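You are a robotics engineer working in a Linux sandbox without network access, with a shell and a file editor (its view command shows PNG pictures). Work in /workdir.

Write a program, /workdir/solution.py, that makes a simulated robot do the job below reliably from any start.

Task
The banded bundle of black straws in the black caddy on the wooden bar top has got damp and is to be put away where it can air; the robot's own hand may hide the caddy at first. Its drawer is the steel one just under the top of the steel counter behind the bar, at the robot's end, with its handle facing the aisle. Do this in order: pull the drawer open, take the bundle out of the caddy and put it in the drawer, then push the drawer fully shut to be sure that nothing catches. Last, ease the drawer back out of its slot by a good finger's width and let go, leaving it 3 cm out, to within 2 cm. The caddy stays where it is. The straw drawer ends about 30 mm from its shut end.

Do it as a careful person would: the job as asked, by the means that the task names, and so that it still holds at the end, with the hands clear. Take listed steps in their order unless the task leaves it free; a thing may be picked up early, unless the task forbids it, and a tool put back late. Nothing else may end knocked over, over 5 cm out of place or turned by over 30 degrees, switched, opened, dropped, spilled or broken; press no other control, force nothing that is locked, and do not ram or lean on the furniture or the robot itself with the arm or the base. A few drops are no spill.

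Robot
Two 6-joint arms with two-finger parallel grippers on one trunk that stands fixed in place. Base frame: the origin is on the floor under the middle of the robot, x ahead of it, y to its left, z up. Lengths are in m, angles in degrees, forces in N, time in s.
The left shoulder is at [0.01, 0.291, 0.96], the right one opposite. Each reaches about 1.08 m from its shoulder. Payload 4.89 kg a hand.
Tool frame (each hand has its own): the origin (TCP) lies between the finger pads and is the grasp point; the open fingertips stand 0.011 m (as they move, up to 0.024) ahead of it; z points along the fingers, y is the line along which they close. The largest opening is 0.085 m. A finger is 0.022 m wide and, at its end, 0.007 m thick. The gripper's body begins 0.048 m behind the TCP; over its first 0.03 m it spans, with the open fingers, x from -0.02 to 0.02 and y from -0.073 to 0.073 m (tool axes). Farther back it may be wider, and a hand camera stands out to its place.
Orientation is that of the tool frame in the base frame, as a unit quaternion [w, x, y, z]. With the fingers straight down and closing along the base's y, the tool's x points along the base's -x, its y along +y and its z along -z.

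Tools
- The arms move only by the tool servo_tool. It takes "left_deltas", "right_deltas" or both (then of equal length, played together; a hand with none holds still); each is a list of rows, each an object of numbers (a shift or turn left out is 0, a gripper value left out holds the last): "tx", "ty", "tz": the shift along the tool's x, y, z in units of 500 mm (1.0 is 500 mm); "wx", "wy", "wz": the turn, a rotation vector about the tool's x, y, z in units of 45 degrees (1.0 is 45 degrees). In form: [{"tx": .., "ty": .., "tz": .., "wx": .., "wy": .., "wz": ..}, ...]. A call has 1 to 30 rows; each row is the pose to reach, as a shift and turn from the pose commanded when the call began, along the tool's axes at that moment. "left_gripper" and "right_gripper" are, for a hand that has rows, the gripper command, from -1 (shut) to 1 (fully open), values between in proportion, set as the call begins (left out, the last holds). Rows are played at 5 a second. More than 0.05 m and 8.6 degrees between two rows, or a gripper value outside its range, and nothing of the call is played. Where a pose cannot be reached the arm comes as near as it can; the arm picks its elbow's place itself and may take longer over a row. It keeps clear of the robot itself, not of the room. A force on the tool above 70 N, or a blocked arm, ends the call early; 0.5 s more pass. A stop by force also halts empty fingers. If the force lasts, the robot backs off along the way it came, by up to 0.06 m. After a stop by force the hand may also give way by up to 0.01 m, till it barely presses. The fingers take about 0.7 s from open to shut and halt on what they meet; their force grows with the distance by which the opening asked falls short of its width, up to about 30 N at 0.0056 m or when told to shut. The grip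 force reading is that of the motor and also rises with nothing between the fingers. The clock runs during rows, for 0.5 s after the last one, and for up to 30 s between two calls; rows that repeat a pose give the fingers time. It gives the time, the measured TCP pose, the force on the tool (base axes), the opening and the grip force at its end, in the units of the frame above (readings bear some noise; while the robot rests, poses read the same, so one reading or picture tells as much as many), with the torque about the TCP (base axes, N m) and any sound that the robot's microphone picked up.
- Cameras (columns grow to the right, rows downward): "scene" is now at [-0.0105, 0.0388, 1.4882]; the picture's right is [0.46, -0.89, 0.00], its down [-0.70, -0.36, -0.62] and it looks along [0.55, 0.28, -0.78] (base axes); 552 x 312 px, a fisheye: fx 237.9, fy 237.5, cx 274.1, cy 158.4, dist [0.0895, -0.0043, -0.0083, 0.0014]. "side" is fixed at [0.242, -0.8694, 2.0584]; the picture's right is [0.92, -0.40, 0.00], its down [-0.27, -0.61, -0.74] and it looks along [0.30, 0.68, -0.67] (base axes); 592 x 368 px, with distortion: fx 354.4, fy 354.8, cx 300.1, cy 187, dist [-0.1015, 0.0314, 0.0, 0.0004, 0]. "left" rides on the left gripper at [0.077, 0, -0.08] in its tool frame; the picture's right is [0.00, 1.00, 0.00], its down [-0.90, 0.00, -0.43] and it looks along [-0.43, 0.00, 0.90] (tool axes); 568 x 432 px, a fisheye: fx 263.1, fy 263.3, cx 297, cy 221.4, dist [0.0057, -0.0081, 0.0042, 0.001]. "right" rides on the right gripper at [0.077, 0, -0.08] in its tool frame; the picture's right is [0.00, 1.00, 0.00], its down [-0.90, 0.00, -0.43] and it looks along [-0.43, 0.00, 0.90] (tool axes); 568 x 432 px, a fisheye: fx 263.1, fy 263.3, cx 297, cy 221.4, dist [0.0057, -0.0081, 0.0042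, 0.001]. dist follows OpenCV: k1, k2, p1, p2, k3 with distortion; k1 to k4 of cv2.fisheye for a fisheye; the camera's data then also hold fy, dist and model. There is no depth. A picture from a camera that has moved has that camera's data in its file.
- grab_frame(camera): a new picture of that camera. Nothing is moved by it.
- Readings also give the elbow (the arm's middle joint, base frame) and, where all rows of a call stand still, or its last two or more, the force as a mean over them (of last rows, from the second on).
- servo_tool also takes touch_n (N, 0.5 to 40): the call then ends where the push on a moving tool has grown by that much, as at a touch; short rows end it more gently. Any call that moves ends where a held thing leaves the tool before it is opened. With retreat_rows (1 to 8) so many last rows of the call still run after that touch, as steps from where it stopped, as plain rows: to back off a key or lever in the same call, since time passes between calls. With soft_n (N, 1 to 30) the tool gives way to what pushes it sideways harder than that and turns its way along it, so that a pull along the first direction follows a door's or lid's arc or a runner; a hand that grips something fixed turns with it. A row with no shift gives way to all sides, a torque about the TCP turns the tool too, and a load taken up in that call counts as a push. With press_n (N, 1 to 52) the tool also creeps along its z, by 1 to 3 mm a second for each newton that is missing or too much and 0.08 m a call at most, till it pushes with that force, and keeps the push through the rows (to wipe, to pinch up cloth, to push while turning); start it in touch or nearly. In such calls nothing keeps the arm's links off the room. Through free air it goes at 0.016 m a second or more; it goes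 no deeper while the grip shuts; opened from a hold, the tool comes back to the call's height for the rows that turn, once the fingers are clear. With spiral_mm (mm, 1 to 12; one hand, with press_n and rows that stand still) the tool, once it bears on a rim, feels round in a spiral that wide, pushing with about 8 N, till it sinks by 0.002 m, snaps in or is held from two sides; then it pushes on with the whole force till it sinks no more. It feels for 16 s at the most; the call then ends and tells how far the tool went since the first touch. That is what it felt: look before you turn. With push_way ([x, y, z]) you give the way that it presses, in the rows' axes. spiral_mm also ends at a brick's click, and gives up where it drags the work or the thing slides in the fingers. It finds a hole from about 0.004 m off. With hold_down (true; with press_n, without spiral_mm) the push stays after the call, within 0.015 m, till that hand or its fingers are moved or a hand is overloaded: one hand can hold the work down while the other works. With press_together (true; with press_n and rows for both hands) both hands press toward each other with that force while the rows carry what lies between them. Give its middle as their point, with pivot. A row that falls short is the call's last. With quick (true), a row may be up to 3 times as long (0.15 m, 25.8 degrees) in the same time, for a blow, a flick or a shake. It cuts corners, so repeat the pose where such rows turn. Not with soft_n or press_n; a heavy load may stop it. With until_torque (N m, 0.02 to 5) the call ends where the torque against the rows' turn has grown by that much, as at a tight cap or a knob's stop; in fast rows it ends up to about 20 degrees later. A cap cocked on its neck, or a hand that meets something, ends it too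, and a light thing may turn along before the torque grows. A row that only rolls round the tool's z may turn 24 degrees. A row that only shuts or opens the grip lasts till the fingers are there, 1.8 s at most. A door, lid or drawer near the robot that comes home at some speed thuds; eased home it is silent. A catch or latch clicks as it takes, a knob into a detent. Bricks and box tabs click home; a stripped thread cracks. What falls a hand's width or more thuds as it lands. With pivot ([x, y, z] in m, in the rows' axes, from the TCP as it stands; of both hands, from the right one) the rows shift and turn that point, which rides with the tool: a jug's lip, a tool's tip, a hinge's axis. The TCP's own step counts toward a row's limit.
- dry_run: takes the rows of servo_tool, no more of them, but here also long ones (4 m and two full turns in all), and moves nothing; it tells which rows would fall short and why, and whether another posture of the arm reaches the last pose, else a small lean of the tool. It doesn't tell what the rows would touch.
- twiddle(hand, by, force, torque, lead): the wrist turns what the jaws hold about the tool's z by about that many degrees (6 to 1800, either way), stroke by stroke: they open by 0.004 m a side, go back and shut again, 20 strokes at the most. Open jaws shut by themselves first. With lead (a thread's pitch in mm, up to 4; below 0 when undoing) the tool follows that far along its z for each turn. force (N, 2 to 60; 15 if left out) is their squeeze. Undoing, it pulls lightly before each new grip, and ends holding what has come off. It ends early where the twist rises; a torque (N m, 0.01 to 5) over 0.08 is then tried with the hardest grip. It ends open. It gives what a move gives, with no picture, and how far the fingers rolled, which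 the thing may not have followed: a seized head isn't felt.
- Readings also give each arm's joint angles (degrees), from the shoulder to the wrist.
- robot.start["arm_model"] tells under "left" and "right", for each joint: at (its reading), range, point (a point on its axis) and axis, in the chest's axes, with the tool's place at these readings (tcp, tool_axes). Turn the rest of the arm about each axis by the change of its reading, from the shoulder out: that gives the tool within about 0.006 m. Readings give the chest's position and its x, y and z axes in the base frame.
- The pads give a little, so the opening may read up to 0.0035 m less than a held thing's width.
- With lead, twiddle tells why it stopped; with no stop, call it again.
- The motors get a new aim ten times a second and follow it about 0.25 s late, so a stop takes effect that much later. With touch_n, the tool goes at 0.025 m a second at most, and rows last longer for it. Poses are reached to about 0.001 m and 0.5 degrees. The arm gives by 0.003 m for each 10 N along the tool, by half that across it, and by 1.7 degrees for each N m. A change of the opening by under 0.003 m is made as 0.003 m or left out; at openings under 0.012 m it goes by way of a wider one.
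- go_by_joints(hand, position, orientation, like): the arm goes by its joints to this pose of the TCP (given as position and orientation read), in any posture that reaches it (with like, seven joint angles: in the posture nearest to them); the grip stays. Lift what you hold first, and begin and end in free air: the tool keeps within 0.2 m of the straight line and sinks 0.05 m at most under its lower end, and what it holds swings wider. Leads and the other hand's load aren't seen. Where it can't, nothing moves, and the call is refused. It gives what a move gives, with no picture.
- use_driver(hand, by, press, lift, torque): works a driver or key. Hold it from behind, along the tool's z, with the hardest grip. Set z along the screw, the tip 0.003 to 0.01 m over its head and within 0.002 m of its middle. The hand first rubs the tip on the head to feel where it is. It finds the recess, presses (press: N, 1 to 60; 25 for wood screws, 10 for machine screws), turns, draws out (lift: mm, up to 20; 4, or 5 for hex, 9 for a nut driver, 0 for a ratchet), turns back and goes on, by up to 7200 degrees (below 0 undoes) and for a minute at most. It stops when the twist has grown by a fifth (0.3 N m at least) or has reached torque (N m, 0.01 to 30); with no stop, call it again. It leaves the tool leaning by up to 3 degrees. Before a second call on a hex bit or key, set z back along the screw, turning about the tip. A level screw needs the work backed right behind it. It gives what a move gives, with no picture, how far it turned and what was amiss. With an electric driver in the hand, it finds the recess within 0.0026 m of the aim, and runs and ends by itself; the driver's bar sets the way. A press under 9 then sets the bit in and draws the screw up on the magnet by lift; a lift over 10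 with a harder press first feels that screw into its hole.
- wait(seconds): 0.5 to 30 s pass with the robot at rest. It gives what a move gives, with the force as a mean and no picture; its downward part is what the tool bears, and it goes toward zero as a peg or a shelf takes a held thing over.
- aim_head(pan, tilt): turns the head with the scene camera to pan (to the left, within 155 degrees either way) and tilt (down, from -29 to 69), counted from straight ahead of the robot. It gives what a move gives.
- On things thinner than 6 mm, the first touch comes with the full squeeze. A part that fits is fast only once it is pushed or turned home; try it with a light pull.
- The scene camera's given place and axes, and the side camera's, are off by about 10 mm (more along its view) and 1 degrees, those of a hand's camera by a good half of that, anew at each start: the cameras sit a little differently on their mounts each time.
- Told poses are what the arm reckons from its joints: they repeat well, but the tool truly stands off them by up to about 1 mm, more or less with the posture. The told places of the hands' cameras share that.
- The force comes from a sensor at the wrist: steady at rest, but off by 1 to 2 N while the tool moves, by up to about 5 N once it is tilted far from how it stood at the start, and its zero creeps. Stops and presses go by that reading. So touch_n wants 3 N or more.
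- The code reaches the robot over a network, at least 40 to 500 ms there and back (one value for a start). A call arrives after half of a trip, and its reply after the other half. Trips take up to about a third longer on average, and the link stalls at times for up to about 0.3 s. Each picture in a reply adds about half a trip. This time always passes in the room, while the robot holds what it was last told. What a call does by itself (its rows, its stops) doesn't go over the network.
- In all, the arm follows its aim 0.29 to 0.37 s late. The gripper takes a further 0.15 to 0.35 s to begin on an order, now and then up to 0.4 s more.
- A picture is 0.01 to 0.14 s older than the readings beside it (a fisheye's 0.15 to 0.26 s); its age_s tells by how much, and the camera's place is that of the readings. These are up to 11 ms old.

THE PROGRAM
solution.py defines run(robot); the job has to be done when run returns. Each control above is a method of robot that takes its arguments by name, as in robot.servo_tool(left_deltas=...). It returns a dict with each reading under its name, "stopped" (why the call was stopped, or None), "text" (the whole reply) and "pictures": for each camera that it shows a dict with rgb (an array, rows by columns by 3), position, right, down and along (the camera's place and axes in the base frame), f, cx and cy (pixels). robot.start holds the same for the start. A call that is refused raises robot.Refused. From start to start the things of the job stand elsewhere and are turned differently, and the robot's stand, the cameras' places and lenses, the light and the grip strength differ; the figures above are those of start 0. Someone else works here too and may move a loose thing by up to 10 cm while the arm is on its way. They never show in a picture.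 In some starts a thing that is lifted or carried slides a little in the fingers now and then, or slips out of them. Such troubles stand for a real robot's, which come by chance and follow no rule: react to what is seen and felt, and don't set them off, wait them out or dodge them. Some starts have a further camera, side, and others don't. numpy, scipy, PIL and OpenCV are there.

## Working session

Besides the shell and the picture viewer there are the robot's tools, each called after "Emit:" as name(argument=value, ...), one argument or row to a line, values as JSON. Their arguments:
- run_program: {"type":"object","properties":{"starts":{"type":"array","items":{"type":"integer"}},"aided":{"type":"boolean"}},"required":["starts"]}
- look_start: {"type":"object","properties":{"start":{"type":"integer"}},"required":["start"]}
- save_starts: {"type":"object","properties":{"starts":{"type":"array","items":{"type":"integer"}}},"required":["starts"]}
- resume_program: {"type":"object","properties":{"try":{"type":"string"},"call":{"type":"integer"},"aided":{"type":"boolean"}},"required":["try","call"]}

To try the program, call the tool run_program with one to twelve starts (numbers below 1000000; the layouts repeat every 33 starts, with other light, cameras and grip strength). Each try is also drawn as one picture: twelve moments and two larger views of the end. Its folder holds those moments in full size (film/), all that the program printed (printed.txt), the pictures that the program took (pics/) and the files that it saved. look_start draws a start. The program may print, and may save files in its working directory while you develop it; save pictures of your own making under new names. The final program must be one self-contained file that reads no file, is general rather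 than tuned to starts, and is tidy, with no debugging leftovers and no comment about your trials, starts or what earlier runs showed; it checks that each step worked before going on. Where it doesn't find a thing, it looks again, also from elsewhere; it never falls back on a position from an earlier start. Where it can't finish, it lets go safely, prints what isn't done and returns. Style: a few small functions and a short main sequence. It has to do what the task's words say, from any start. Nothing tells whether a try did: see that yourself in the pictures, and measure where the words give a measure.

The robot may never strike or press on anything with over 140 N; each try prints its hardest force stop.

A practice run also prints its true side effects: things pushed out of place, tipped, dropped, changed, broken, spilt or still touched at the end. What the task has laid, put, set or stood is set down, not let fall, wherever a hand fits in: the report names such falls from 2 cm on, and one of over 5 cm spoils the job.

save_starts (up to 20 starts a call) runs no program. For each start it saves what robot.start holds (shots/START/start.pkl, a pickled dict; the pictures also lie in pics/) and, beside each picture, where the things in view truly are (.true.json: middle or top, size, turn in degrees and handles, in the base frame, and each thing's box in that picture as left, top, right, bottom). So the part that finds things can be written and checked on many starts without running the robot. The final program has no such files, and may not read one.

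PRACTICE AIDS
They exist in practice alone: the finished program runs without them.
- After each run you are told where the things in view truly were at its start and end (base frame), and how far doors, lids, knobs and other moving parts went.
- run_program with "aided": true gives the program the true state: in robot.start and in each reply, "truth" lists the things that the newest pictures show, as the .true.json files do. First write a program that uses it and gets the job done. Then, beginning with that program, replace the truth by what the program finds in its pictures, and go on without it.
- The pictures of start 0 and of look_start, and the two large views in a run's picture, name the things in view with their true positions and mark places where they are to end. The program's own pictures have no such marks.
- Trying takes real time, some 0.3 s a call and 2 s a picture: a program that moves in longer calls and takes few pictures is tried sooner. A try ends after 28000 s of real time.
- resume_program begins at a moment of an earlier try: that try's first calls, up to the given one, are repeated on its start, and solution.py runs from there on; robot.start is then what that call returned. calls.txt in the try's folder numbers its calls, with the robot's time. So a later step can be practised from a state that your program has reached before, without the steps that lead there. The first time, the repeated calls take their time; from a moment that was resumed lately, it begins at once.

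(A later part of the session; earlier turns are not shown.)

Emit:
run_program(
  starts=[20,21,22,23,24,25,26,27,28,29,30,31],
)

```text
start 20: the program ran to its end; ended at 162 s after 68 calls; force stops 0; side effects: none; picture: runs/027_start20/film.png
truly, at the start (base frame, m): straw drawer middle [0.52, 0.382, 0.755], slid to 0.0 (shut 0.0, open 0.36); banded straw bundle middle [0.865, 0.778, 1.209], turned -179.0 degrees
truly, at the end (base frame, m): straw drawer middle [0.52, 0.354, 0.755], slid to 0.0285 (shut 0.0, open 0.36); banded straw bundle middle [0.52, 0.467, 0.738], turned -89.0 degrees; tea light middle [0.551, 0.302, 0.727], turned -178.0 degrees; tea light middle [0.61, 0.3, 0.727], turned -180.0 degrees; tea light middle [0.49, 0.3, 0.727], turned -176.0 degrees; tea light middle [0.431, 0.302, 0.727], turned 172.0 degrees; tea light middle [0.67, 0.302, 0.727], turned -176.0 degrees; bar towel middle [0.504, 0.42, 0.881], its own corners [[0.561, 0.521, 0.881], [0.558, 0.52, 0.883], [0.557, 0.321, 0.883], [0.559, 0.32, 0.881]], 55% lying open; tea light middle [0.371, 0.302, 0.727], turned 179.0 degrees; tea light middle [0.551, 0.391, 0.727], turned -178.0 degrees; tea light middle [0.61, 0.391, 0.727], turned -173.0 degrees; tea light middle [0.49, 0.391, 0.727], turned -177.0 degrees; glasswasher power button middle [0.8, 0.206, 0.641], slid to -0.0 (shut 0.0, open 0.002); tea light middle [0.67, 0.391, 0.727], turned 179.0 degrees; tea light middle [0.431, 0.392, 0.727], turned -177.0 degrees; tea light middle [0.37, 0.392, 0.727], turned -180.0 degrees
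truly, parts that move: straw drawer slides from 0 (shut) to 360 (open) mm: 0 at the start, 0 to 352.4 on the way, 28.5 at the end; glasswasher program dial turns from 0 (shut) to 240 (open) degrees: 0 at the start, 0 to 0 on the way, 0 at the end; glasswasher power button slides from 0 (shut) to 2 (open) mm: -0 at the start, -0 to -0 on the way, -0 at the end; cleaning cupboard door turns from 0 (shut) to 100 (open) degrees: 0 at the start, 0 to 0 on the way, 0 at the end

start 21: the program ran to its end; ended at 155 s after 68 calls; force stops 0; side effects: none; picture: runs/027_start21/film.png
truly, at the start (base frame, m): straw drawer middle [0.62, 0.082, 0.755], slid to 0.0 (shut 0.0, open 0.36); banded straw bundle middle [0.888, 0.386, 1.209], turned -179.0 degrees
truly, at the end (base frame, m): straw drawer middle [0.62, 0.054, 0.755], slid to 0.0284 (shut 0.0, open 0.36); banded straw bundle middle [0.617, 0.17, 0.738], turned 88.0 degrees; tea light middle [0.651, 0.002, 0.727], turned -178.0 degrees; tea light middle [0.71, 0.0, 0.727], turned -180.0 degrees; tea light middle [0.59, 0.0, 0.727], turned -176.0 degrees; tea light middle [0.77, 0.002, 0.727], turned -176.0 degrees; tea light middle [0.53, 0.002, 0.727], turned 172.0 degrees; bar towel middle [0.604, 0.12, 0.881], its own corners [[0.661, 0.221, 0.881], [0.658, 0.22, 0.883], [0.657, 0.021, 0.883], [0.659, 0.02, 0.881]], 55% lying open; tea light middle [0.471, 0.002, 0.727], turned 179.0 degrees; tea light middle [0.65, 0.091, 0.727], turned -178.0 degrees; tea light middle [0.71, 0.091, 0.727], turned -173.0 degrees; tea light middle [0.59, 0.091, 0.727], turned -177.0 degrees; tea light middle [0.77, 0.091, 0.727], turned 179.0 degrees; tea light middle [0.531, 0.092, 0.727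], turned -177.0 degrees; tea light middle [0.47, 0.092, 0.727], turned -180.0 degrees; glasswasher program dial middle [1.0, -0.103, 0.647], turned to 0.0 degrees (shut 0.0, open 240.0)
truly, parts that move: straw drawer slides from 0 (shut) to 360 (open) mm: 0 at the start, 0 to 352.6 on the way, 28.4 at the end; glasswasher program dial turns from 0 (shut) to 240 (open) degrees: 0 at the start, 0 to 0 on the way, 0 at the end; glasswasher power button slides from 0 (shut) to 2 (open) mm: -0 at the start, -0 to -0 on the way, -0 at the end; cleaning cupboard door turns from 0 (shut) to 100 (open) degrees: 0 at the start, 0 to 0 on the way, 0 at the end

start 22: the program ran to its end; ended at 340 s after 163 calls; force stops 0; side effects: none; picture: runs/027_start22/film.png
truly, at the start (base frame, m): straw drawer middle [0.62, 0.082, 0.755], slid to 0.0 (shut 0.0, open 0.36); banded straw bundle middle [0.926, 0.478, 1.209], turned -179.0 degrees
truly, at the end (base frame, m): straw drawer middle [0.62, 0.055, 0.755], slid to 0.0274 (shut 0.0, open 0.36); banded straw bundle middle [0.566, 0.169, 0.738], turned 91.0 degrees; tea light middle [0.651, 0.003, 0.727], turned -178.0 degrees; tea light middle [0.59, 0.001, 0.727], turned -176.0 degrees; tea light middle [0.71, 0.001, 0.727], turned -180.0 degrees; tea light middle [0.53, 0.003, 0.727], turned 172.0 degrees; tea light middle [0.77, 0.003, 0.727], turned -176.0 degrees; bar towel middle [0.604, 0.12, 0.881], its own corners [[0.661, 0.221, 0.881], [0.658, 0.22, 0.883], [0.657, 0.021, 0.883], [0.659, 0.02, 0.881]], 55% lying open; tea light middle [0.471, 0.003, 0.727], turned 179.0 degrees; tea light middle [0.65, 0.092, 0.727], turned -178.0 degrees; tea light middle [0.71, 0.092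, 0.727], turned -173.0 degrees; tea light middle [0.59, 0.092, 0.727], turned -177.0 degrees; glasswasher power button middle [0.9, -0.094, 0.641], slid to -0.0 (shut 0.0, open 0.002); tea light middle [0.77, 0.092, 0.727], turned 179.0 degrees; tea light middle [0.531, 0.093, 0.727], turned -177.0 degrees; tea light middle [0.47, 0.093, 0.727], turned -180.0 degrees
truly, parts that move: straw drawer slides from 0 (shut) to 360 (open) mm: 0 at the start, 0 to 352.9 on the way, 27.4 at the end; glasswasher program dial turns from 0 (shut) to 240 (open) degrees: 0 at the start, 0 to 0 on the way, 0 at the end; glasswasher power button slides from 0 (shut) to 2 (open) mm: -0 at the start, -0 to -0 on the way, -0 at the end; cleaning cupboard door turns from 0 (shut) to 100 (open) degrees: 0 at the start, 0 to 0 on the way, 0 at the end

start 23: the program ran to its end; ended at 148 s after 66 calls; force stops 0; side effects: none; picture: runs/027_start23/film.png
truly, at the start (base frame, m): straw drawer middle [0.67, 0.132, 0.755], slid to 0.0 (shut 0.0, open 0.36); banded straw bundle middle [1.023, 0.528, 1.209], turned -179.0 degrees
truly, at the end (base frame, m): straw drawer middle [0.67, 0.105, 0.755], slid to 0.0277 (shut 0.0, open 0.36); banded straw bundle middle [0.664, 0.212, 0.738], turned -88.0 degrees; tea light middle [0.701, 0.052, 0.727], turned -178.0 degrees; tea light middle [0.76, 0.051, 0.727], turned -180.0 degrees; tea light middle [0.64, 0.051, 0.727], turned -176.0 degrees; tea light middle [0.82, 0.053, 0.727], turned -176.0 degrees; tea light middle [0.581, 0.052, 0.727], turned 172.0 degrees; bar towel middle [0.654, 0.17, 0.881], its own corners [[0.711, 0.271, 0.881], [0.708, 0.27, 0.883], [0.707, 0.071, 0.883], [0.709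, 0.07, 0.881]], 55% lying open; tea light middle [0.521, 0.052, 0.727], turned 179.0 degrees; tea light middle [0.7, 0.141, 0.727], turned -178.0 degrees; tea light middle [0.76, 0.141, 0.727], turned -173.0 degrees; tea light middle [0.64, 0.142, 0.727], turned -177.0 degrees; tea light middle [0.82, 0.142, 0.727], turned 179.0 degrees; tea light middle [0.581, 0.143, 0.727], turned -177.0 degrees; tea light middle [0.52, 0.142, 0.727], turned -180.0 degrees; glasswasher program dial middle [1.05, -0.053, 0.647], turned to 0.0 degrees (shut 0.0, open 240.0)
truly, parts that move: straw drawer slides from 0 (shut) to 360 (open) mm: 0 at the start, 0 to 352.7 on the way, 27.7 at the end; glasswasher program dial turns from 0 (shut) to 240 (open) degrees: 0 at the start, 0 to 0 on the way, 0 at the end; glasswasher power button slides from 0 (shut) to 2 (open) mm: -0 at the start, -0 to -0 on the way, -0 at the end; cleaning cupboard door turns from 0 (shut) to 100 (open) degrees: 0 at the start, 0 to 0 on the way, 0 at the end

start 24: the program ran to its end; ended at 149 s after 66 calls; force stops 0; side effects: none; picture: runs/027_start24/film.png
truly, at the start (base frame, m): straw drawer middle [0.57, 0.232, 0.755], slid to 0.0 (shut 0.0, open 0.36); banded straw bundle middle [0.989, 0.628, 1.209], turned -179.0 degrees
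truly, at the end (base frame, m): straw drawer middle [0.57, 0.204, 0.755], slid to 0.0284 (shut 0.0, open 0.36); banded straw bundle middle [0.572, 0.311, 0.738], turned -89.0 degrees; tea light middle [0.601, 0.152, 0.727], turned -178.0 degrees; tea light middle [0.66, 0.151, 0.727], turned -180.0 degrees; tea light middle [0.54, 0.151, 0.727], turned -176.0 degrees; tea light middle [0.72, 0.152, 0.727], turned -176.0 degrees; tea light middle [0.481, 0.152, 0.727], turned 172.0 degrees; bar towel middle [0.554, 0.27, 0.881], its own corners [[0.611, 0.371, 0.881], [0.608, 0.37, 0.883], [0.607, 0.171, 0.883], [0.609, 0.17, 0.881]], 55% lying open; tea light middle [0.421, 0.152, 0.727], turned 179.0 degrees; tea light middle [0.601, 0.241, 0.727], turned -178.0 degrees; tea light middle [0.66, 0.241, 0.727], turned -173.0 degrees; tea light middle [0.54, 0.241, 0.727], turned -177.0 degrees; tea light middle [0.72, 0.241, 0.727], turned 179.0 degrees; tea light middle [0.481, 0.242, 0.727], turned -177.0 degrees; tea light middle [0.42, 0.242, 0.727], turned -180.0 degrees; glasswasher program dial middle [0.95, 0.047, 0.647], turned to 0.0 degrees (shut 0.0, open 240.0)
truly, parts that move: straw drawer slides from 0 (shut) to 360 (open) mm: 0 at the start, 0 to 353.2 on the way, 28.4 at the end; glasswasher program dial turns from 0 (shut) to 240 (open) degrees: 0 at the start, 0 to 0 on the way, 0 at the end; glasswasher power button slides from 0 (shut) to 2 (open) mm: -0 at the start, -0 to -0 on the way, -0 at the end; cleaning cupboard door turns from 0 (shut) to 100 (open) degrees: 0 at the start, 0 to 0 on the way, 0 at the end

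start 25: the program ran to its end; ended at 165 s after 68 calls; force stops 0; side effects: none; picture: runs/027_start25/film.png
truly, at the start (base frame, m): straw drawer middle [0.52, 0.182, 0.755], slid to 0.0 (shut 0.0, open 0.36); banded straw bundle middle [0.644, 0.578, 1.209], turned -179.0 degrees
truly, at the end (base frame, m): straw drawer middle [0.52, 0.155, 0.755], slid to 0.0279 (shut 0.0, open 0.36); banded straw bundle middle [0.516, 0.263, 0.738], turned -88.0 degrees; tea light middle [0.551, 0.102, 0.727], turned -178.0 degrees; tea light middle [0.61, 0.101, 0.727], turned -180.0 degrees; tea light middle [0.49, 0.101, 0.727], turned -176.0 degrees; tea light middle [0.67, 0.102, 0.727], turned -176.0 degrees; tea light middle [0.431, 0.102, 0.727], turned 172.0 degrees; tea light middle [0.371, 0.102, 0.727], turned 179.0 degrees; bar towel middle [0.504, 0.22, 0.881], its own corners [[0.561, 0.321, 0.881], [0.558, 0.32, 0.883], [0.557, 0.121, 0.883], [0.559, 0.12, 0.881]], 55% lying open; tea light middle [0.55, 0.191, 0.727], turned -178.0 degrees; tea light middle [0.61, 0.191, 0.727], turned -173.0 degrees; tea light middle [0.49, 0.191, 0.727], turned -177.0 degrees; tea light middle [0.67, 0.192, 0.727], turned 179.0 degrees; tea light middle [0.431, 0.192, 0.727], turned -177.0 degrees; tea light middle [0.37, 0.192, 0.727], turned -180.0 degrees; glasswasher program dial middle [0.9, -0.003, 0.647], turned to 0.0 degrees (shut 0.0, open 240.0)
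truly, parts that move: straw drawer slides from 0 (shut) to 360 (open) mm: 0 at the start, 0 to 353.6 on the way, 27.9 at the end; glasswasher program dial turns from 0 (shut) to 240 (open) degrees: 0 at the start, 0 to 0 on the way, 0 at the end; glasswasher power button slides from 0 (shut) to 2 (open) mm: -0 at the start, -0 to -0 on the way, -0 at the end; cleaning cupboard door turns from 0 (shut) to 100 (open) degrees: 0 at the start, 0 to 0 on the way, 0 at the end

start 26: the program ran to its end; ended at 147 s after 65 calls; force stops 0; side effects: none; picture: runs/027_start26/film.png
truly, at the start (base frame, m): straw drawer middle [0.72, -0.018, 0.755], slid to 0.0 (shut 0.0, open 0.36); banded straw bundle middle [0.989, 0.442, 1.209], turned -179.0 degrees
truly, at the end (base frame, m): straw drawer middle [0.72, -0.046, 0.755], slid to 0.0283 (shut 0.0, open 0.36); banded straw bundle middle [0.718, 0.068, 0.738], turned 88.0 degrees; tea light middle [0.751, -0.098, 0.727], turned -178.0 degrees; tea light middle [0.81, -0.099, 0.727], turned -180.0 degrees; tea light middle [0.69, -0.099, 0.727], turned -176.0 degrees; tea light middle [0.87, -0.098, 0.727], turned -176.0 degrees; tea light middle [0.63, -0.098, 0.727], turned 172.0 degrees; bar towel middle [0.704, 0.02, 0.881], its own corners [[0.761, 0.121, 0.881], [0.758, 0.12, 0.883], [0.757, -0.079, 0.883], [0.758, -0.08, 0.881]], 55% lying open; tea light middle [0.571, -0.098, 0.727], turned 179.0 degrees; tea light middle [0.75, -0.009, 0.727], turned -178.0 degrees; tea light middle [0.81, -0.009, 0.727], turned -173.0 degrees; tea light middle [0.69, -0.009, 0.727], turned -177.0 degrees; tea light middle [0.87, -0.009, 0.727], turned 179.0 degrees; tea light middle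 [0.63, -0.008, 0.727], turned -177.0 degrees; tea light middle [0.57, -0.008, 0.727], turned -180.0 degrees; glasswasher program dial middle [1.1, -0.203, 0.647], turned to 0.0 degrees (shut 0.0, open 240.0)
truly, parts that move: straw drawer slides from 0 (shut) to 360 (open) mm: 0 at the start, 0 to 352.2 on the way, 28.3 at the end; glasswasher program dial turns from 0 (shut) to 240 (open) degrees: 0 at the start, 0 to 0 on the way, 0 at the end; glasswasher power button slides from 0 (shut) to 2 (open) mm: -0 at the start, -0 to -0 on the way, -0 at the end; cleaning cupboard door turns from 0 (shut) to 100 (open) degrees: 0 at the start, 0 to 0 on the way, 0 at the end

start 27: the program ran to its end; ended at 154 s after 71 calls; force stops 0; side effects: none; picture: runs/027_start27/film.png
truly, at the start (base frame, m): straw drawer middle [0.62, 0.082, 0.755], slid to 0.0 (shut 0.0, open 0.36); banded straw bundle middle [1.001, 0.478, 1.209], turned -179.0 degrees
truly, at the end (base frame, m): straw drawer middle [0.62, 0.054, 0.755], slid to 0.0287 (shut 0.0, open 0.36); banded straw bundle middle [0.615, 0.165, 0.738], turned 89.0 degrees; tea light middle [0.651, 0.001, 0.727], turned -178.0 degrees; tea light middle [0.71, 0.0, 0.727], turned -180.0 degrees; tea light middle [0.59, 0.0, 0.727], turned -176.0 degrees; tea light middle [0.77, 0.002, 0.727], turned -176.0 degrees; tea light middle [0.53, 0.001, 0.727], turned 172.0 degrees; bar towel middle [0.604, 0.12, 0.881], its own corners [[0.661, 0.221, 0.881], [0.658, 0.22, 0.883], [0.657, 0.021, 0.883], [0.659, 0.02, 0.881]], 55% lying open; tea light middle [0.471, 0.001, 0.727], turned 179.0 degrees; tea light middle [0.65, 0.09, 0.727], turned -178.0 degrees; tea light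 middle [0.71, 0.09, 0.727], turned -173.0 degrees; tea light middle [0.59, 0.091, 0.727], turned -177.0 degrees; tea light middle [0.77, 0.091, 0.727], turned 179.0 degrees; tea light middle [0.531, 0.092, 0.727], turned -177.0 degrees; tea light middle [0.47, 0.091, 0.727], turned -180.0 degrees; glasswasher program dial middle [1.0, -0.103, 0.647], turned to 0.0 degrees (shut 0.0, open 240.0)
truly, parts that move: straw drawer slides from 0 (shut) to 360 (open) mm: 0 at the start, 0 to 353.4 on the way, 28.7 at the end; glasswasher program dial turns from 0 (shut) to 240 (open) degrees: 0 at the start, 0 to 0 on the way, 0 at the end; glasswasher power button slides from 0 (shut) to 2 (open) mm: -0 at the start, -0 to -0 on the way, -0 at the end; cleaning cupboard door turns from 0 (shut) to 100 (open) degrees: 0 at the start, 0 to 0 on the way, 0 at the end

start 28: the program ran to its end; ended at 142 s after 64 calls; force stops 0; side effects: none; picture: runs/027_start28/film.png
truly, at the start (base frame, m): straw drawer middle [0.72, 0.082, 0.755], slid to 0.0 (shut 0.0, open 0.36); banded straw bundle middle [1.028, 0.478, 1.209], turned -179.0 degrees
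truly, at the end (base frame, m): straw drawer middle [0.72, 0.05, 0.755], slid to 0.0325 (shut 0.0, open 0.36); banded straw bundle middle [0.723, 0.166, 0.738], turned 89.0 degrees; tea light middle [0.751, -0.002, 0.727], turned -178.0 degrees; tea light middle [0.81, -0.004, 0.727], turned -180.0 degrees; tea light middle [0.69, -0.004, 0.727], turned -176.0 degrees; tea light middle [0.87, -0.002, 0.727], turned -176.0 degrees; tea light middle [0.63, -0.002, 0.727], turned 172.0 degrees; bar towel middle [0.704, 0.12, 0.881], its own corners [[0.761, 0.221, 0.881], [0.758, 0.22, 0.883], [0.757, 0.021, 0.883], [0.759, 0.02, 0.881]], 55% lying open; tea light middle [0.571, -0.002, 0.727], turned 179.0 degrees; tea light middle [0.75, 0.087, 0.727], turned -178.0 degrees; tea light middle [0.81, 0.086, 0.727], turned -173.0 degrees; tea light middle [0.69, 0.087, 0.727], turned -177.0 degrees; tea light middle [0.87, 0.087, 0.727], turned 179.0 degrees; tea light middle [0.631, 0.088, 0.727], turned -177.0 degrees; tea light middle [0.57, 0.087, 0.727], turned -180.0 degrees; glasswasher program dial middle [1.1, -0.103, 0.647], turned to 0.0 degrees (shut 0.0, open 240.0)
truly, parts that move: straw drawer slides from 0 (shut) to 360 (open) mm: 0 at the start, 0 to 352.2 on the way, 32.5 at the end; glasswasher program dial turns from 0 (shut) to 240 (open) degrees: 0 at the start, 0 to 0 on the way, 0 at the end; glasswasher power button slides from 0 (shut) to 2 (open) mm: -0 at the start, -0 to -0 on the way, -0 at the end; cleaning cupboard door turns from 0 (shut) to 100 (open) degrees: 0 at the start, 0 to 0 on the way, 0 at the end

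start 29: the program ran to its end; ended at 150 s after 66 calls; force stops 0; side effects: none; picture: runs/027_start29/film.png
truly, at the start (base frame, m): straw drawer middle [0.67, 0.032, 0.755], slid to 0.0 (shut 0.0, open 0.36); banded straw bundle middle [0.939, 0.462, 1.209], turned -179.0 degrees
truly, at the end (base frame, m): straw drawer middle [0.67, 0.004, 0.755], slid to 0.0285 (shut 0.0, open 0.36); banded straw bundle middle [0.68, 0.121, 0.738], turned 88.0 degrees; tea light middle [0.701, -0.048, 0.727], turned -178.0 degrees; tea light middle [0.76, -0.05, 0.727], turned -180.0 degrees; tea light middle [0.64, -0.05, 0.727], turned -176.0 degrees; tea light middle [0.82, -0.048, 0.727], turned -176.0 degrees; tea light middle [0.58, -0.048, 0.727], turned 172.0 degrees; bar towel middle [0.654, 0.07, 0.881], its own corners [[0.711, 0.171, 0.881], [0.708, 0.17, 0.883], [0.707, -0.029, 0.883], [0.709, -0.03, 0.881]], 55% lying open; tea light middle [0.521, -0.048, 0.727], turned 179.0 degrees; tea light middle [0.7, 0.041, 0.727], turned -178.0 degrees; tea light middle [0.76, 0.04, 0.727], turned -173.0 degrees; tea light middle [0.64, 0.041, 0.727], turned -177.0 degrees; tea light middle [0.82, 0.041, 0.727], turned 179.0 degrees; tea light middle [0.58, 0.042, 0.727], turned -177.0 degrees; tea light middle [0.52, 0.041, 0.727], turned -180.0 degrees; glasswasher program dial middle [1.05, -0.153, 0.647], turned to 0.0 degrees (shut 0.0, open 240.0)
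truly, parts that move: straw drawer slides from 0 (shut) to 360 (open) mm: 0 at the start, 0 to 352.6 on the way, 28.5 at the end; glasswasher program dial turns from 0 (shut) to 240 (open) degrees: 0 at the start, 0 to 0 on the way, 0 at the end; glasswasher power button slides from 0 (shut) to 2 (open) mm: -0 at the start, -0 to -0 on the way, -0 at the end; cleaning cupboard door turns from 0 (shut) to 100 (open) degrees: 0 at the start, 0 to 0 on the way, 0 at the end

start 30: the program ran to its end; ended at 157 s after 64 calls; force stops 0; side effects: none; picture: runs/027_start30/film.png
truly, at the start (base frame, m): straw drawer middle [0.77, 0.032, 0.755], slid to 0.0 (shut 0.0, open 0.36); banded straw bundle middle [0.947, 0.428, 1.209], turned -179.0 degrees
truly, at the end (base frame, m): straw drawer middle [0.77, 0.005, 0.755], slid to 0.0278 (shut 0.0, open 0.36); banded straw bundle middle [0.771, 0.118, 0.738], turned 88.0 degrees; tea light middle [0.801, -0.048, 0.727], turned -178.0 degrees; tea light middle [0.86, -0.049, 0.727], turned -180.0 degrees; tea light middle [0.74, -0.049, 0.727], turned -176.0 degrees; tea light middle [0.92, -0.048, 0.727], turned -176.0 degrees; tea light middle [0.68, -0.048, 0.727], turned 172.0 degrees; bar towel middle [0.754, 0.07, 0.881], its own corners [[0.811, 0.171, 0.881], [0.808, 0.17, 0.883], [0.807, -0.029, 0.883], [0.809, -0.03, 0.881]], 55% lying open; tea light middle [0.621, -0.048, 0.727], turned 179.0 degrees; tea light middle [0.8, 0.041, 0.727], turned -178.0 degrees; tea light middle [0.86, 0.041, 0.727], turned -173.0 degrees; tea light middle [0.74, 0.042, 0.727], turned -177.0 degrees; tea light middle [0.92, 0.042, 0.727], turned 179.0 degrees; tea light middle [0.68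, 0.043, 0.727], turned -177.0 degrees; tea light middle [0.62, 0.042, 0.727], turned -180.0 degrees; glasswasher program dial middle [1.15, -0.153, 0.647], turned to 0.0 degrees (shut 0.0, open 240.0)
truly, parts that move: straw drawer slides from 0 (shut) to 360 (open) mm: 0 at the start, 0 to 352.7 on the way, 27.8 at the end; glasswasher program dial turns from 0 (shut) to 240 (open) degrees: 0 at the start, 0 to 0 on the way, 0 at the end; glasswasher power button slides from 0 (shut) to 2 (open) mm: -0 at the start, -0 to -0 on the way, -0 at the end; cleaning cupboard door turns from 0 (shut) to 100 (open) degrees: 0 at the start, 0 to 0 on the way, 0 at the end

start 31: the program ran to its end; ended at 151 s after 64 calls; force stops 0; side effects: none; picture: runs/027_start31/film.png
truly, at the start (base frame, m): straw drawer middle [0.67, 0.082, 0.755], slid to 0.0 (shut 0.0, open 0.36); banded straw bundle middle [0.868, 0.478, 1.209], turned -179.0 degrees
truly, at the end (base frame, m): straw drawer middle [0.67, 0.054, 0.755], slid to 0.0283 (shut 0.0, open 0.36); banded straw bundle middle [0.666, 0.17, 0.738], turned 88.0 degrees; tea light middle [0.701, 0.002, 0.727], turned -178.0 degrees; tea light middle [0.76, 0.001, 0.727], turned -180.0 degrees; tea light middle [0.64, 0.001, 0.727], turned -176.0 degrees; tea light middle [0.82, 0.002, 0.727], turned -176.0 degrees; tea light middle [0.58, 0.002, 0.727], turned 172.0 degrees; bar towel middle [0.654, 0.12, 0.881], its own corners [[0.711, 0.221, 0.881], [0.708, 0.22, 0.883], [0.707, 0.021, 0.883], [0.709, 0.02, 0.881]], 55% lying open; tea light middle [0.521, 0.002, 0.727], turned 179.0 degrees; tea light middle [0.7, 0.091, 0.727], turned -178.0 degrees; tea light middle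 [0.76, 0.091, 0.727], turned -173.0 degrees; tea light middle [0.64, 0.091, 0.727], turned -177.0 degrees; tea light middle [0.82, 0.091, 0.727], turned 179.0 degrees; tea light middle [0.581, 0.092, 0.727], turned -177.0 degrees; tea light middle [0.52, 0.092, 0.727], turned -180.0 degrees; glasswasher program dial middle [1.05, -0.103, 0.647], turned to 0.0 degrees (shut 0.0, open 240.0)
truly, parts that move: straw drawer slides from 0 (shut) to 360 (open) mm: 0 at the start, 0 to 352.2 on the way, 28.3 at the end; glasswasher program dial turns from 0 (shut) to 240 (open) degrees: 0 at the start, 0 to 0 on the way, 0 at the end; glasswasher power button slides from 0 (shut) to 2 (open) mm: -0 at the start, -0 to -0 on the way, -0 at the end; cleaning cupboard door turns from 0 (shut) to 100 (open) degrees: 0 at the start, 0 to 0 on the way, 0 at the end
```

View /workdir/runs/027_start22/film.png

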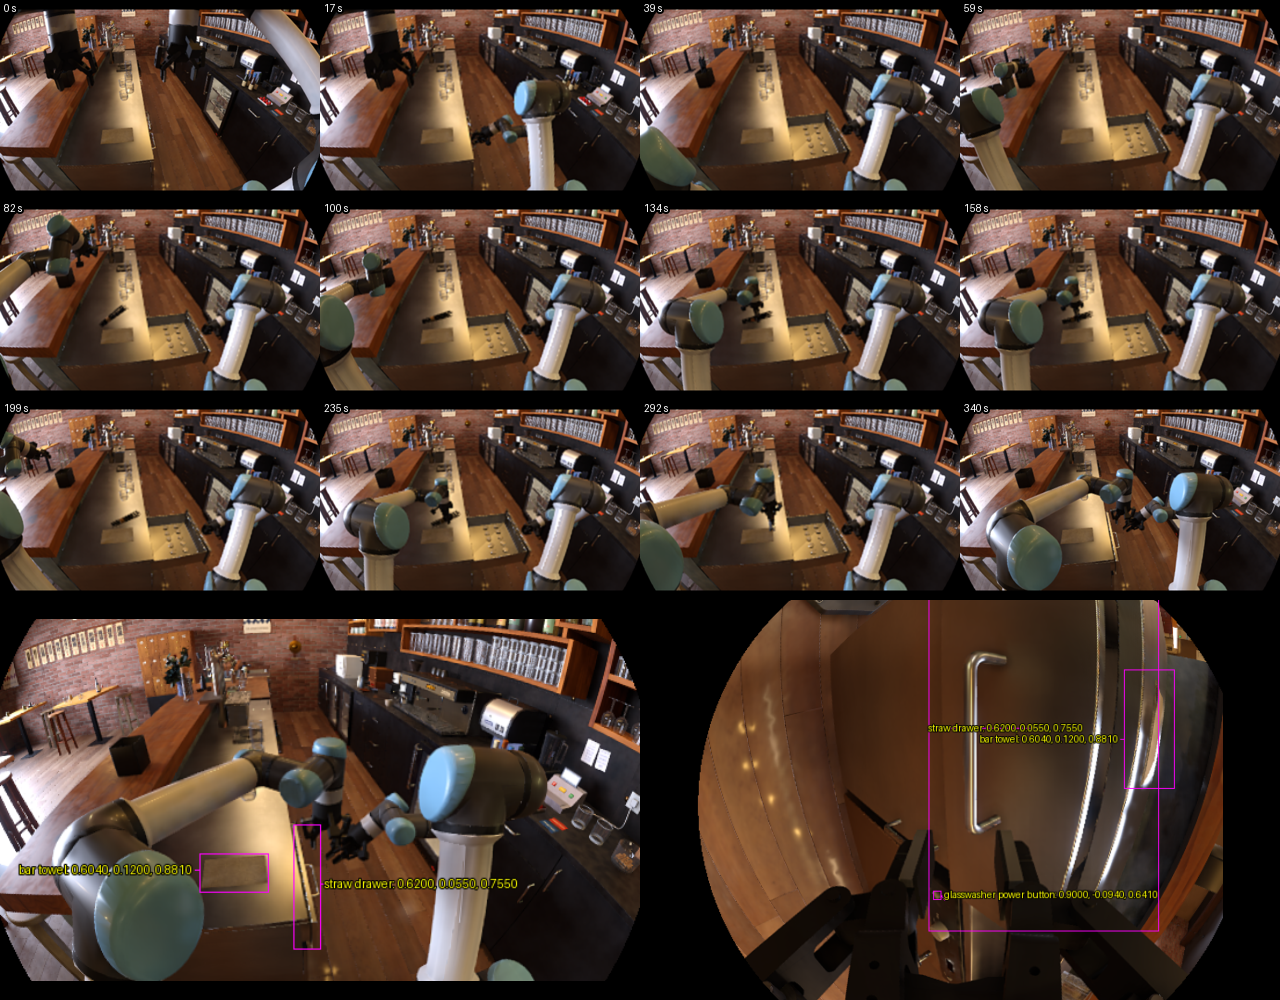

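View /workdir/runs/027_start28/film.png

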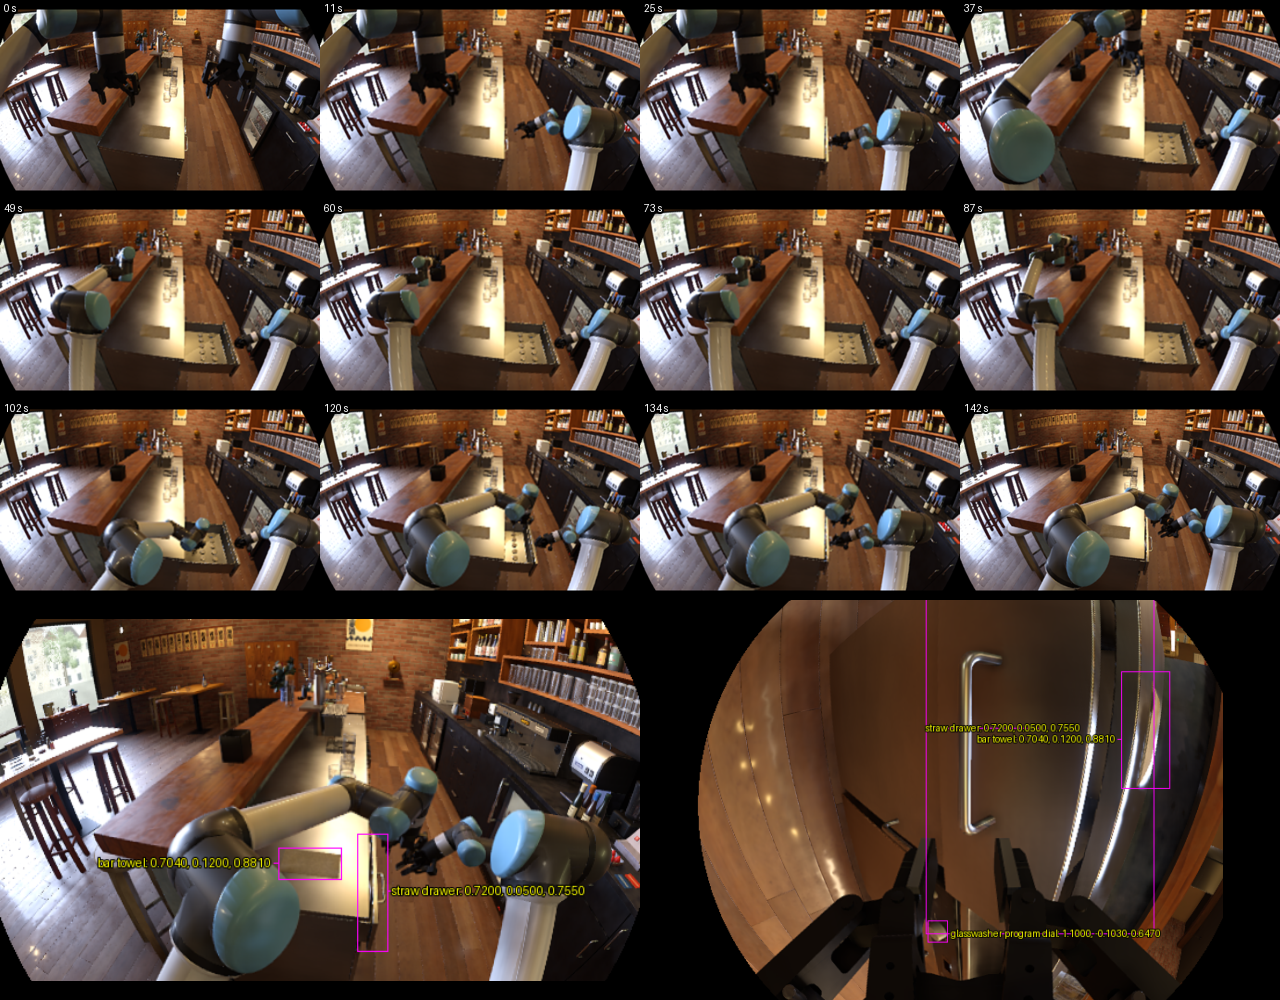

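```bash
cd /workdir/runs; md5sum ../solution.py; cat 027_start*/printed.txt; ls 027_start22/pics | grep png | tr '\n' ' '; echo; awk '{printf "%s:%s:%s ", $1,$2,substr($4,1,1)}' 027_start22/calls.txt; echo; tail -14 027_start28/calls.txt | tr '\n' ';'
```

```text
dc7a6d9fc5fd7e64b23ff9b67919bc8d  ../solution.py
000_left.png 000_right.png 000_scene.png 000_side.png 002_right.png 005_right.png 007_right.png 010_right.png 022_left.png 028_left.png 030_left.png 033_left.png 035_left.png 037_left.png 066_left.png 068_left.png 071_left.png 073_left.png 078_left.png 081_left.png 126_left.png 129_left.png 131_left.png 133_left.png 138_left.png 140_left.png 187_left.png 198_right.png 200_right.png 
1:2.9:s 2:3.0:g 3:5.1:s 4:5.2:g 5:8.4:s 6:8.4:g 7:10.2:s 8:10.2:g 9:12.7:s 10:14.2:s 11:16.9:s 12:17.8:s 13:20.1:s 14:22.3:s 15:27.4:s 16:30.5:s 17:30.6:g 18:33.6:s 19:35.3:s 20:39.0:s 21:39.0:g 22:42.7:s 23:42.7:g 24:46.1:s 25:46.2:g 26:48.1:s 27:48.2:g 28:50.9:s 29:50.9:g 30:52.7:s 31:54.9:s 32:57.0:s 33:59.1:s 34:61.0:s 35:62.9:s 36:64.8:s 37:66.8:s 38:68.9:s 39:70.6:s 40:72.5:s 41:74.2:s 42:75.9:s 43:78.8:s 44:81.9:s 45:83.6:s 46:85.3:s 47:87.8:s 48:90.5:s 49:94.2:s 50:94.2:g 51:97.3:s 52:97.3:g 53:99.9:s 54:99.9:g 55:102.2:s 56:102.3:g 57:108.0:s 58:109.7:s 59:111.5:s 60:111.6:g 61:115.5:s 62:115.6:g 63:116.8:s 64:119.0:s 65:125.7:s 66:130.9:s 67:131.8:s 68:133.9:s 69:135.0:s 70:135.9:s 71:137.6:s 72:139.7:s 73:141.7:s 74:143.8:s 75:145.7:s 76:147.6:s 77:149.7:s 78:151.8:s 79:153.9:s 80:155.9:s 81:157.9:s 82:160.0:s 83:162.1:s 84:164.1:s 85:166.2:s 86:168.1:s 87:170.2:s 88:172.1:s 89:174.2:s 90:175.8:s 91:177.9:s 92:179.6:s 93:182.9:s 94:184.5:s 95:186.2:s 96:189.1:s 97:191.6:s 98:195.3:s 99:195.3:g 100:199.0:s 101:199.1:g 102:202.5:s 103:202.6:g 104:205.4:s 105:205.4:g 106:210.6:s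 107:212.2:s 108:214.7:s 109:214.8:g 110:219.6:s 111:219.7:g 112:220.7:s 113:223.0:s 114:229.7:s 115:234.9:s 116:235.7:s 117:237.8:s 118:238.9:s 119:239.8:s 120:241.4:s 121:243.5:s 122:245.6:s 123:247.7:s 124:249.6:s 125:251.7:s 126:253.8:s 127:255.7:s 128:257.7:s 129:259.6:s 130:261.5:s 131:263.4:s 132:265.3:s 133:267.4:s 134:269.4:s 135:271.5:s 136:273.6:s 137:275.5:s 138:277.6:s 139:279.5:s 140:281.4:s 141:283.0:s 142:284.8:s 143:286.5:s 144:289.7:s 145:292.4:s 146:294.5:s 147:298.2:s 148:302.1:s 149:304.1:s 150:306.4:s 151:307.3:s 152:307.4:g 153:314.3:s 154:321.0:s 155:323.1:s 156:329.7:s 157:332.4:s 158:335.5:s 159:337.2:s 160:338.5:s 161:338.6:g 162:340.3:s 163:340.4:g 
51 111.2 s servo_tool;52 112.3 s servo_tool;53 112.4 s grab_frame;54 119.6 s servo_tool;55 126.5 s servo_tool;56 128.8 s servo_tool;57 131.6 s servo_tool;58 134.4 s servo_tool;59 136.7 s servo_tool;60 138.5 s servo_tool;61 139.9 s servo_tool;62 140.1 s grab_frame;63 142.0 s servo_tool;64 142.2 s grab_frame;
```

```bash
cd /workdir/dev && grep " R t=" ../runs/023_start2/log.txt | sed 's/ q=.*dr=/ dr=/' | cut -c1-220; echo; grep " R t=" ../runs/025_start68/log.txt | sed 's/ q=.*dr=/ dr=/' | cut -c1-220 | tail -15; cat main.py wrap.py > ../solution.py
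```

```text
51 R t=224 30 {touch_n: 15} p=[0.6169, -0.3235, 0.7816] op=0.0096 gf=29.1 F=[-1.0, -5.3, -0.5] dr=0.2037  
52 R t=231 30 {touch_n: 15} p=[0.6171, -0.1736, 0.7817] op=0.0096 gf=28.6 F=[2.1, -5.8, -0.9] dr=0.0541  
53 R t=233 7 {touch_n: 15} p=[0.617, -0.1398, 0.7814] op=0.0096 gf=28.6 F=[1.7, -5.6, -0.6] dr=0.0202  
54 R t=240 30 {touch_n: 20} p=[0.617, -0.1196, 0.7814] op=0.0096 gf=28.7 F=[0.0, -3.4, -0.4] dr=-0.0 STOP in row 30 (right hand): the force on the tool changed by as much as was asked; the 
55 R t=243 11  p=[0.6169, -0.1479, 0.7815] op=0.0096 gf=28.6 F=[2.3, 0.6, -0.6] dr=0.0281  
56 R t=246 5 {g: 0.03} p=[0.6169, -0.148, 0.7815] op=0.0304 gf=0.0 F=[-0.6, -2.4, -0.6] dr=0.0282  
57 R t=248 4  p=[0.6178, -0.2151, 0.829] op=0.0304 gf=0.0 F=[-0.1, -2.7, -0.5] dr=0.0282  
58 R t=250 3  p=[0.6525, -0.2929, 0.8194] op=0.0304 gf=0.0 F=[0.1, -4.1, -0.9] dr=0.0282  
60 R t=252 5  p=[0.6518, -0.2201, 0.8522] op=0.0304 gf=0.0 F=[-0.5, -2.5, -0.9] dr=0.0282  
62 R t=255 5 {g: 0.038} p=[0.6518, -0.2202, 0.8523] op=0.0384 gf=0.0 F=[0.1, -2.2, -0.6] dr=0.0282  
63 R t=257 4  p=[0.6107, -0.1686, 0.805] op=0.0384 gf=0.2 F=[-0.3, -2.8, -0.5] dr=0.0282  
64 R t=260 2 {touch_n: 5} p=[0.6114, -0.1335, 0.7794] op=0.0384 gf=0.0 F=[-0.6, -3.1, -0.9] dr=0.0193 STOP in row 2 (right hand): the force on the tool changed by as much as was asked; the  
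65 R t=261 1  p=[0.6111, -0.1364, 0.7814] op=0.0384 gf=0.0 F=[-0.3, -2.9, -0.8] dr=0.0193  
66 R t=264 5 {soft_n: 3, g: 0.0} p=[0.6107, -0.1362, 0.7806] op=0.0096 gf=28.7 F=[-0.7, -3.1, -0.5] dr=0.0176  
67 R t=266 5  p=[0.6111, -0.1494, 0.7805] op=0.0096 gf=29.1 F=[-3.1, 0.3, -0.5] dr=0.031  
68 R t=268 5 {g: 0.03} p=[0.6108, -0.1511, 0.7815] op=0.0304 gf=0.0 F=[-0.6, -2.9, -0.8] dr=0.0316  
69 R t=270 4  p=[0.6097, -0.2167, 0.8274] op=0.0304 gf=0.1 F=[-0.4, -2.9, -0.6] dr=0.0316  
70 R t=272 3  p=[0.6524, -0.2934, 0.8194] op=0.0304 gf=0.1 F=[-0.1, -4.3, -1.0] dr=0.0316  
72 R t=274 5  p=[0.6525, -0.2202, 0.8526] op=0.0304 gf=0.2 F=[-0.5, -2.6, -0.7] dr=0.0316  

10 R t=15 4  p=[0.6206, -0.1411, 0.798] op=0.0381 gf=0.0 F=[-2.2, -0.4, 1.0] dr=0.0  
11 R t=18 2 {touch_n: 5} p=[0.6214, -0.1107, 0.7765] op=0.0381 gf=0.1 F=[-2.9, -0.8, -0.3] dr=-0.0 STOP in row 2 (right hand): the force on the tool changed by as much as was asked; the  
12 R t=19 1  p=[0.6212, -0.1141, 0.7789] op=0.0381 gf=0.1 F=[-2.7, 0.0, 0.8] dr=-0.0  
13 R t=21 5 {soft_n: 3, g: 0.0} p=[0.6211, -0.1148, 0.7778] op=0.0097 gf=34.7 F=[-2.2, -2.8, 0.6] dr=-0.0  
14 R t=24 8  p=[0.6215, -0.1426, 0.7778] op=0.0097 gf=34.4 F=[-2.0, 3.4, 1.0] dr=0.0278  
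15 R t=29 22 {soft_n: 6} p=[0.621, -0.4674, 0.7778] op=0.0097 gf=35.3 F=[1.5, 3.5, 0.7] dr=0.3522  
54 R t=116 30 {touch_n: 15} p=[0.6209, -0.3202, 0.778] op=0.0097 gf=35.0 F=[-3.8, -3.2, 0.3] dr=0.205  
55 R t=123 30 {touch_n: 15} p=[0.6211, -0.1692, 0.7778] op=0.0097 gf=34.9 F=[-3.4, -3.3, 3.2] dr=0.0541  
56 R t=125 7 {touch_n: 15} p=[0.6211, -0.1349, 0.7778] op=0.0097 gf=35.4 F=[-4.2, -3.0, 0.8] dr=0.02  
57 R t=131 30 {touch_n: 20} p=[0.6212, -0.1151, 0.7778] op=0.0097 gf=34.4 F=[-2.9, -0.7, 0.6] dr=-0.0 STOP in row 29 (right hand): the force on the tool changed by as much as was asked; the 
58 R t=134 11  p=[0.6211, -0.1433, 0.7777] op=0.0097 gf=34.9 F=[-3.1, 3.4, 4.0] dr=0.0283  
59 R t=137 5 {g: 0.03} p=[0.6212, -0.1434, 0.7777] op=0.03 gf=0.0 F=[-2.8, 0.4, 1.0] dr=0.0284  
60 R t=139 5  p=[0.6223, -0.2105, 0.8228] op=0.03 gf=0.0 F=[-2.3, 0.6, 0.4] dr=0.0284  
61 R t=140 3  p=[0.6568, -0.2836, 0.8144] op=0.03 gf=0.0 F=[-3.4, 0.0, 1.2] dr=0.0284  
63 R t=142 5  p=[0.6567, -0.209, 0.8461] op=0.03 gf=0.1 F=[-1.9, 0.1, 0.4] dr=0.0284  
```

Emit:
run_program(
  starts=[28,22],
  aided=true,
)

```text
start 28: the program ran to its end; ended at 148 s after 66 calls; force stops 0; side effects: none; picture: runs/028_start28/film.png
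truly, at the start (base frame, m): straw drawer middle [0.72, 0.082, 0.755], slid to 0.0 (shut 0.0, open 0.36); banded straw bundle middle [1.028, 0.478, 1.209], turned -179.0 degrees
truly, at the end (base frame, m): straw drawer middle [0.72, 0.051, 0.755], slid to 0.0314 (shut 0.0, open 0.36); banded straw bundle middle [0.723, 0.171, 0.738], turned 88.0 degrees; tea light middle [0.751, -0.001, 0.727], turned -178.0 degrees; tea light middle [0.81, -0.003, 0.727], turned -180.0 degrees; tea light middle [0.69, -0.003, 0.727], turned -176.0 degrees; tea light middle [0.87, -0.001, 0.727], turned -176.0 degrees; tea light middle [0.63, -0.001, 0.727], turned 172.0 degrees; bar towel middle [0.704, 0.12, 0.881], its own corners [[0.761, 0.221, 0.881], [0.758, 0.22, 0.883], [0.757, 0.021, 0.883], [0.759, 0.02, 0.881]], 55% lying open; tea light middle [0.571, -0.001, 0.727], turned 179.0 degrees; tea light middle [0.75, 0.088, 0.727], turned -178.0 degrees; tea light middle [0.81, 0.088, 0.727], turned -173.0 degrees; tea light middle [0.69, 0.088, 0.727], turned -177.0 degrees; tea light middle [0.87, 0.088, 0.727], turned 179.0 degrees; tea light middle [0.631, 0.089, 0.727], turned -177.0 degrees; tea light middle [0.57, 0.089, 0.727], turned -180.0 degrees; glasswasher program dial middle [1.1, -0.103, 0.647], turned to 0.0 degrees (shut 0.0, open 240.0)
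truly, parts that move: straw drawer slides from 0 (shut) to 360 (open) mm: 0 at the start, 0 to 352.7 on the way, 31.4 at the end; glasswasher program dial turns from 0 (shut) to 240 (open) degrees: 0 at the start, 0 to 0 on the way, 0 at the end; glasswasher power button slides from 0 (shut) to 2 (open) mm: -0 at the start, -0 to -0 on the way, -0 at the end; cleaning cupboard door turns from 0 (shut) to 100 (open) degrees: 0 at the start, 0 to 0 on the way, 0 at the end

start 22: the program ran to its end; ended at 149 s after 70 calls; force stops 0; side effects: none; picture: runs/028_start22/film.png
truly, at the start (base frame, m): straw drawer middle [0.62, 0.082, 0.755], slid to 0.0 (shut 0.0, open 0.36); banded straw bundle middle [0.926, 0.478, 1.209], turned -179.0 degrees
truly, at the end (base frame, m): straw drawer middle [0.62, 0.054, 0.755], slid to 0.0283 (shut 0.0, open 0.36); banded straw bundle middle [0.61, 0.168, 0.738], turned 88.0 degrees; tea light middle [0.651, 0.002, 0.727], turned -178.0 degrees; tea light middle [0.59, 0.001, 0.727], turned -176.0 degrees; tea light middle [0.71, 0.001, 0.727], turned -180.0 degrees; tea light middle [0.53, 0.002, 0.727], turned 172.0 degrees; tea light middle [0.77, 0.002, 0.727], turned -176.0 degrees; bar towel middle [0.604, 0.12, 0.881], its own corners [[0.661, 0.221, 0.881], [0.658, 0.22, 0.883], [0.657, 0.021, 0.883], [0.659, 0.02, 0.881]], 55% lying open; tea light middle [0.471, 0.002, 0.727], turned 179.0 degrees; tea light middle [0.65, 0.091, 0.727], turned -178.0 degrees; tea light middle [0.59, 0.091, 0.727], turned -177.0 degrees; tea light middle [0.71, 0.091, 0.727], turned -173.0 degrees; glasswasher power button middle [0.9, -0.094, 0.641], slid to -0.0 (shut 0.0, open 0.002);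 tea light middle [0.531, 0.092, 0.727], turned -177.0 degrees; tea light middle [0.77, 0.091, 0.727], turned 179.0 degrees; tea light middle [0.47, 0.092, 0.727], turned -180.0 degrees
truly, parts that move: straw drawer slides from 0 (shut) to 360 (open) mm: 0 at the start, 0 to 353.3 on the way, 28.3 at the end; glasswasher program dial turns from 0 (shut) to 240 (open) degrees: 0 at the start, 0 to 0 on the way, 0 at the end; glasswasher power button slides from 0 (shut) to 2 (open) mm: -0 at the start, -0 to -0 on the way, -0 at the end; cleaning cupboard door turns from 0 (shut) to 100 (open) degrees: 0 at the start, 0 to 0 on the way, 0 at the end
```

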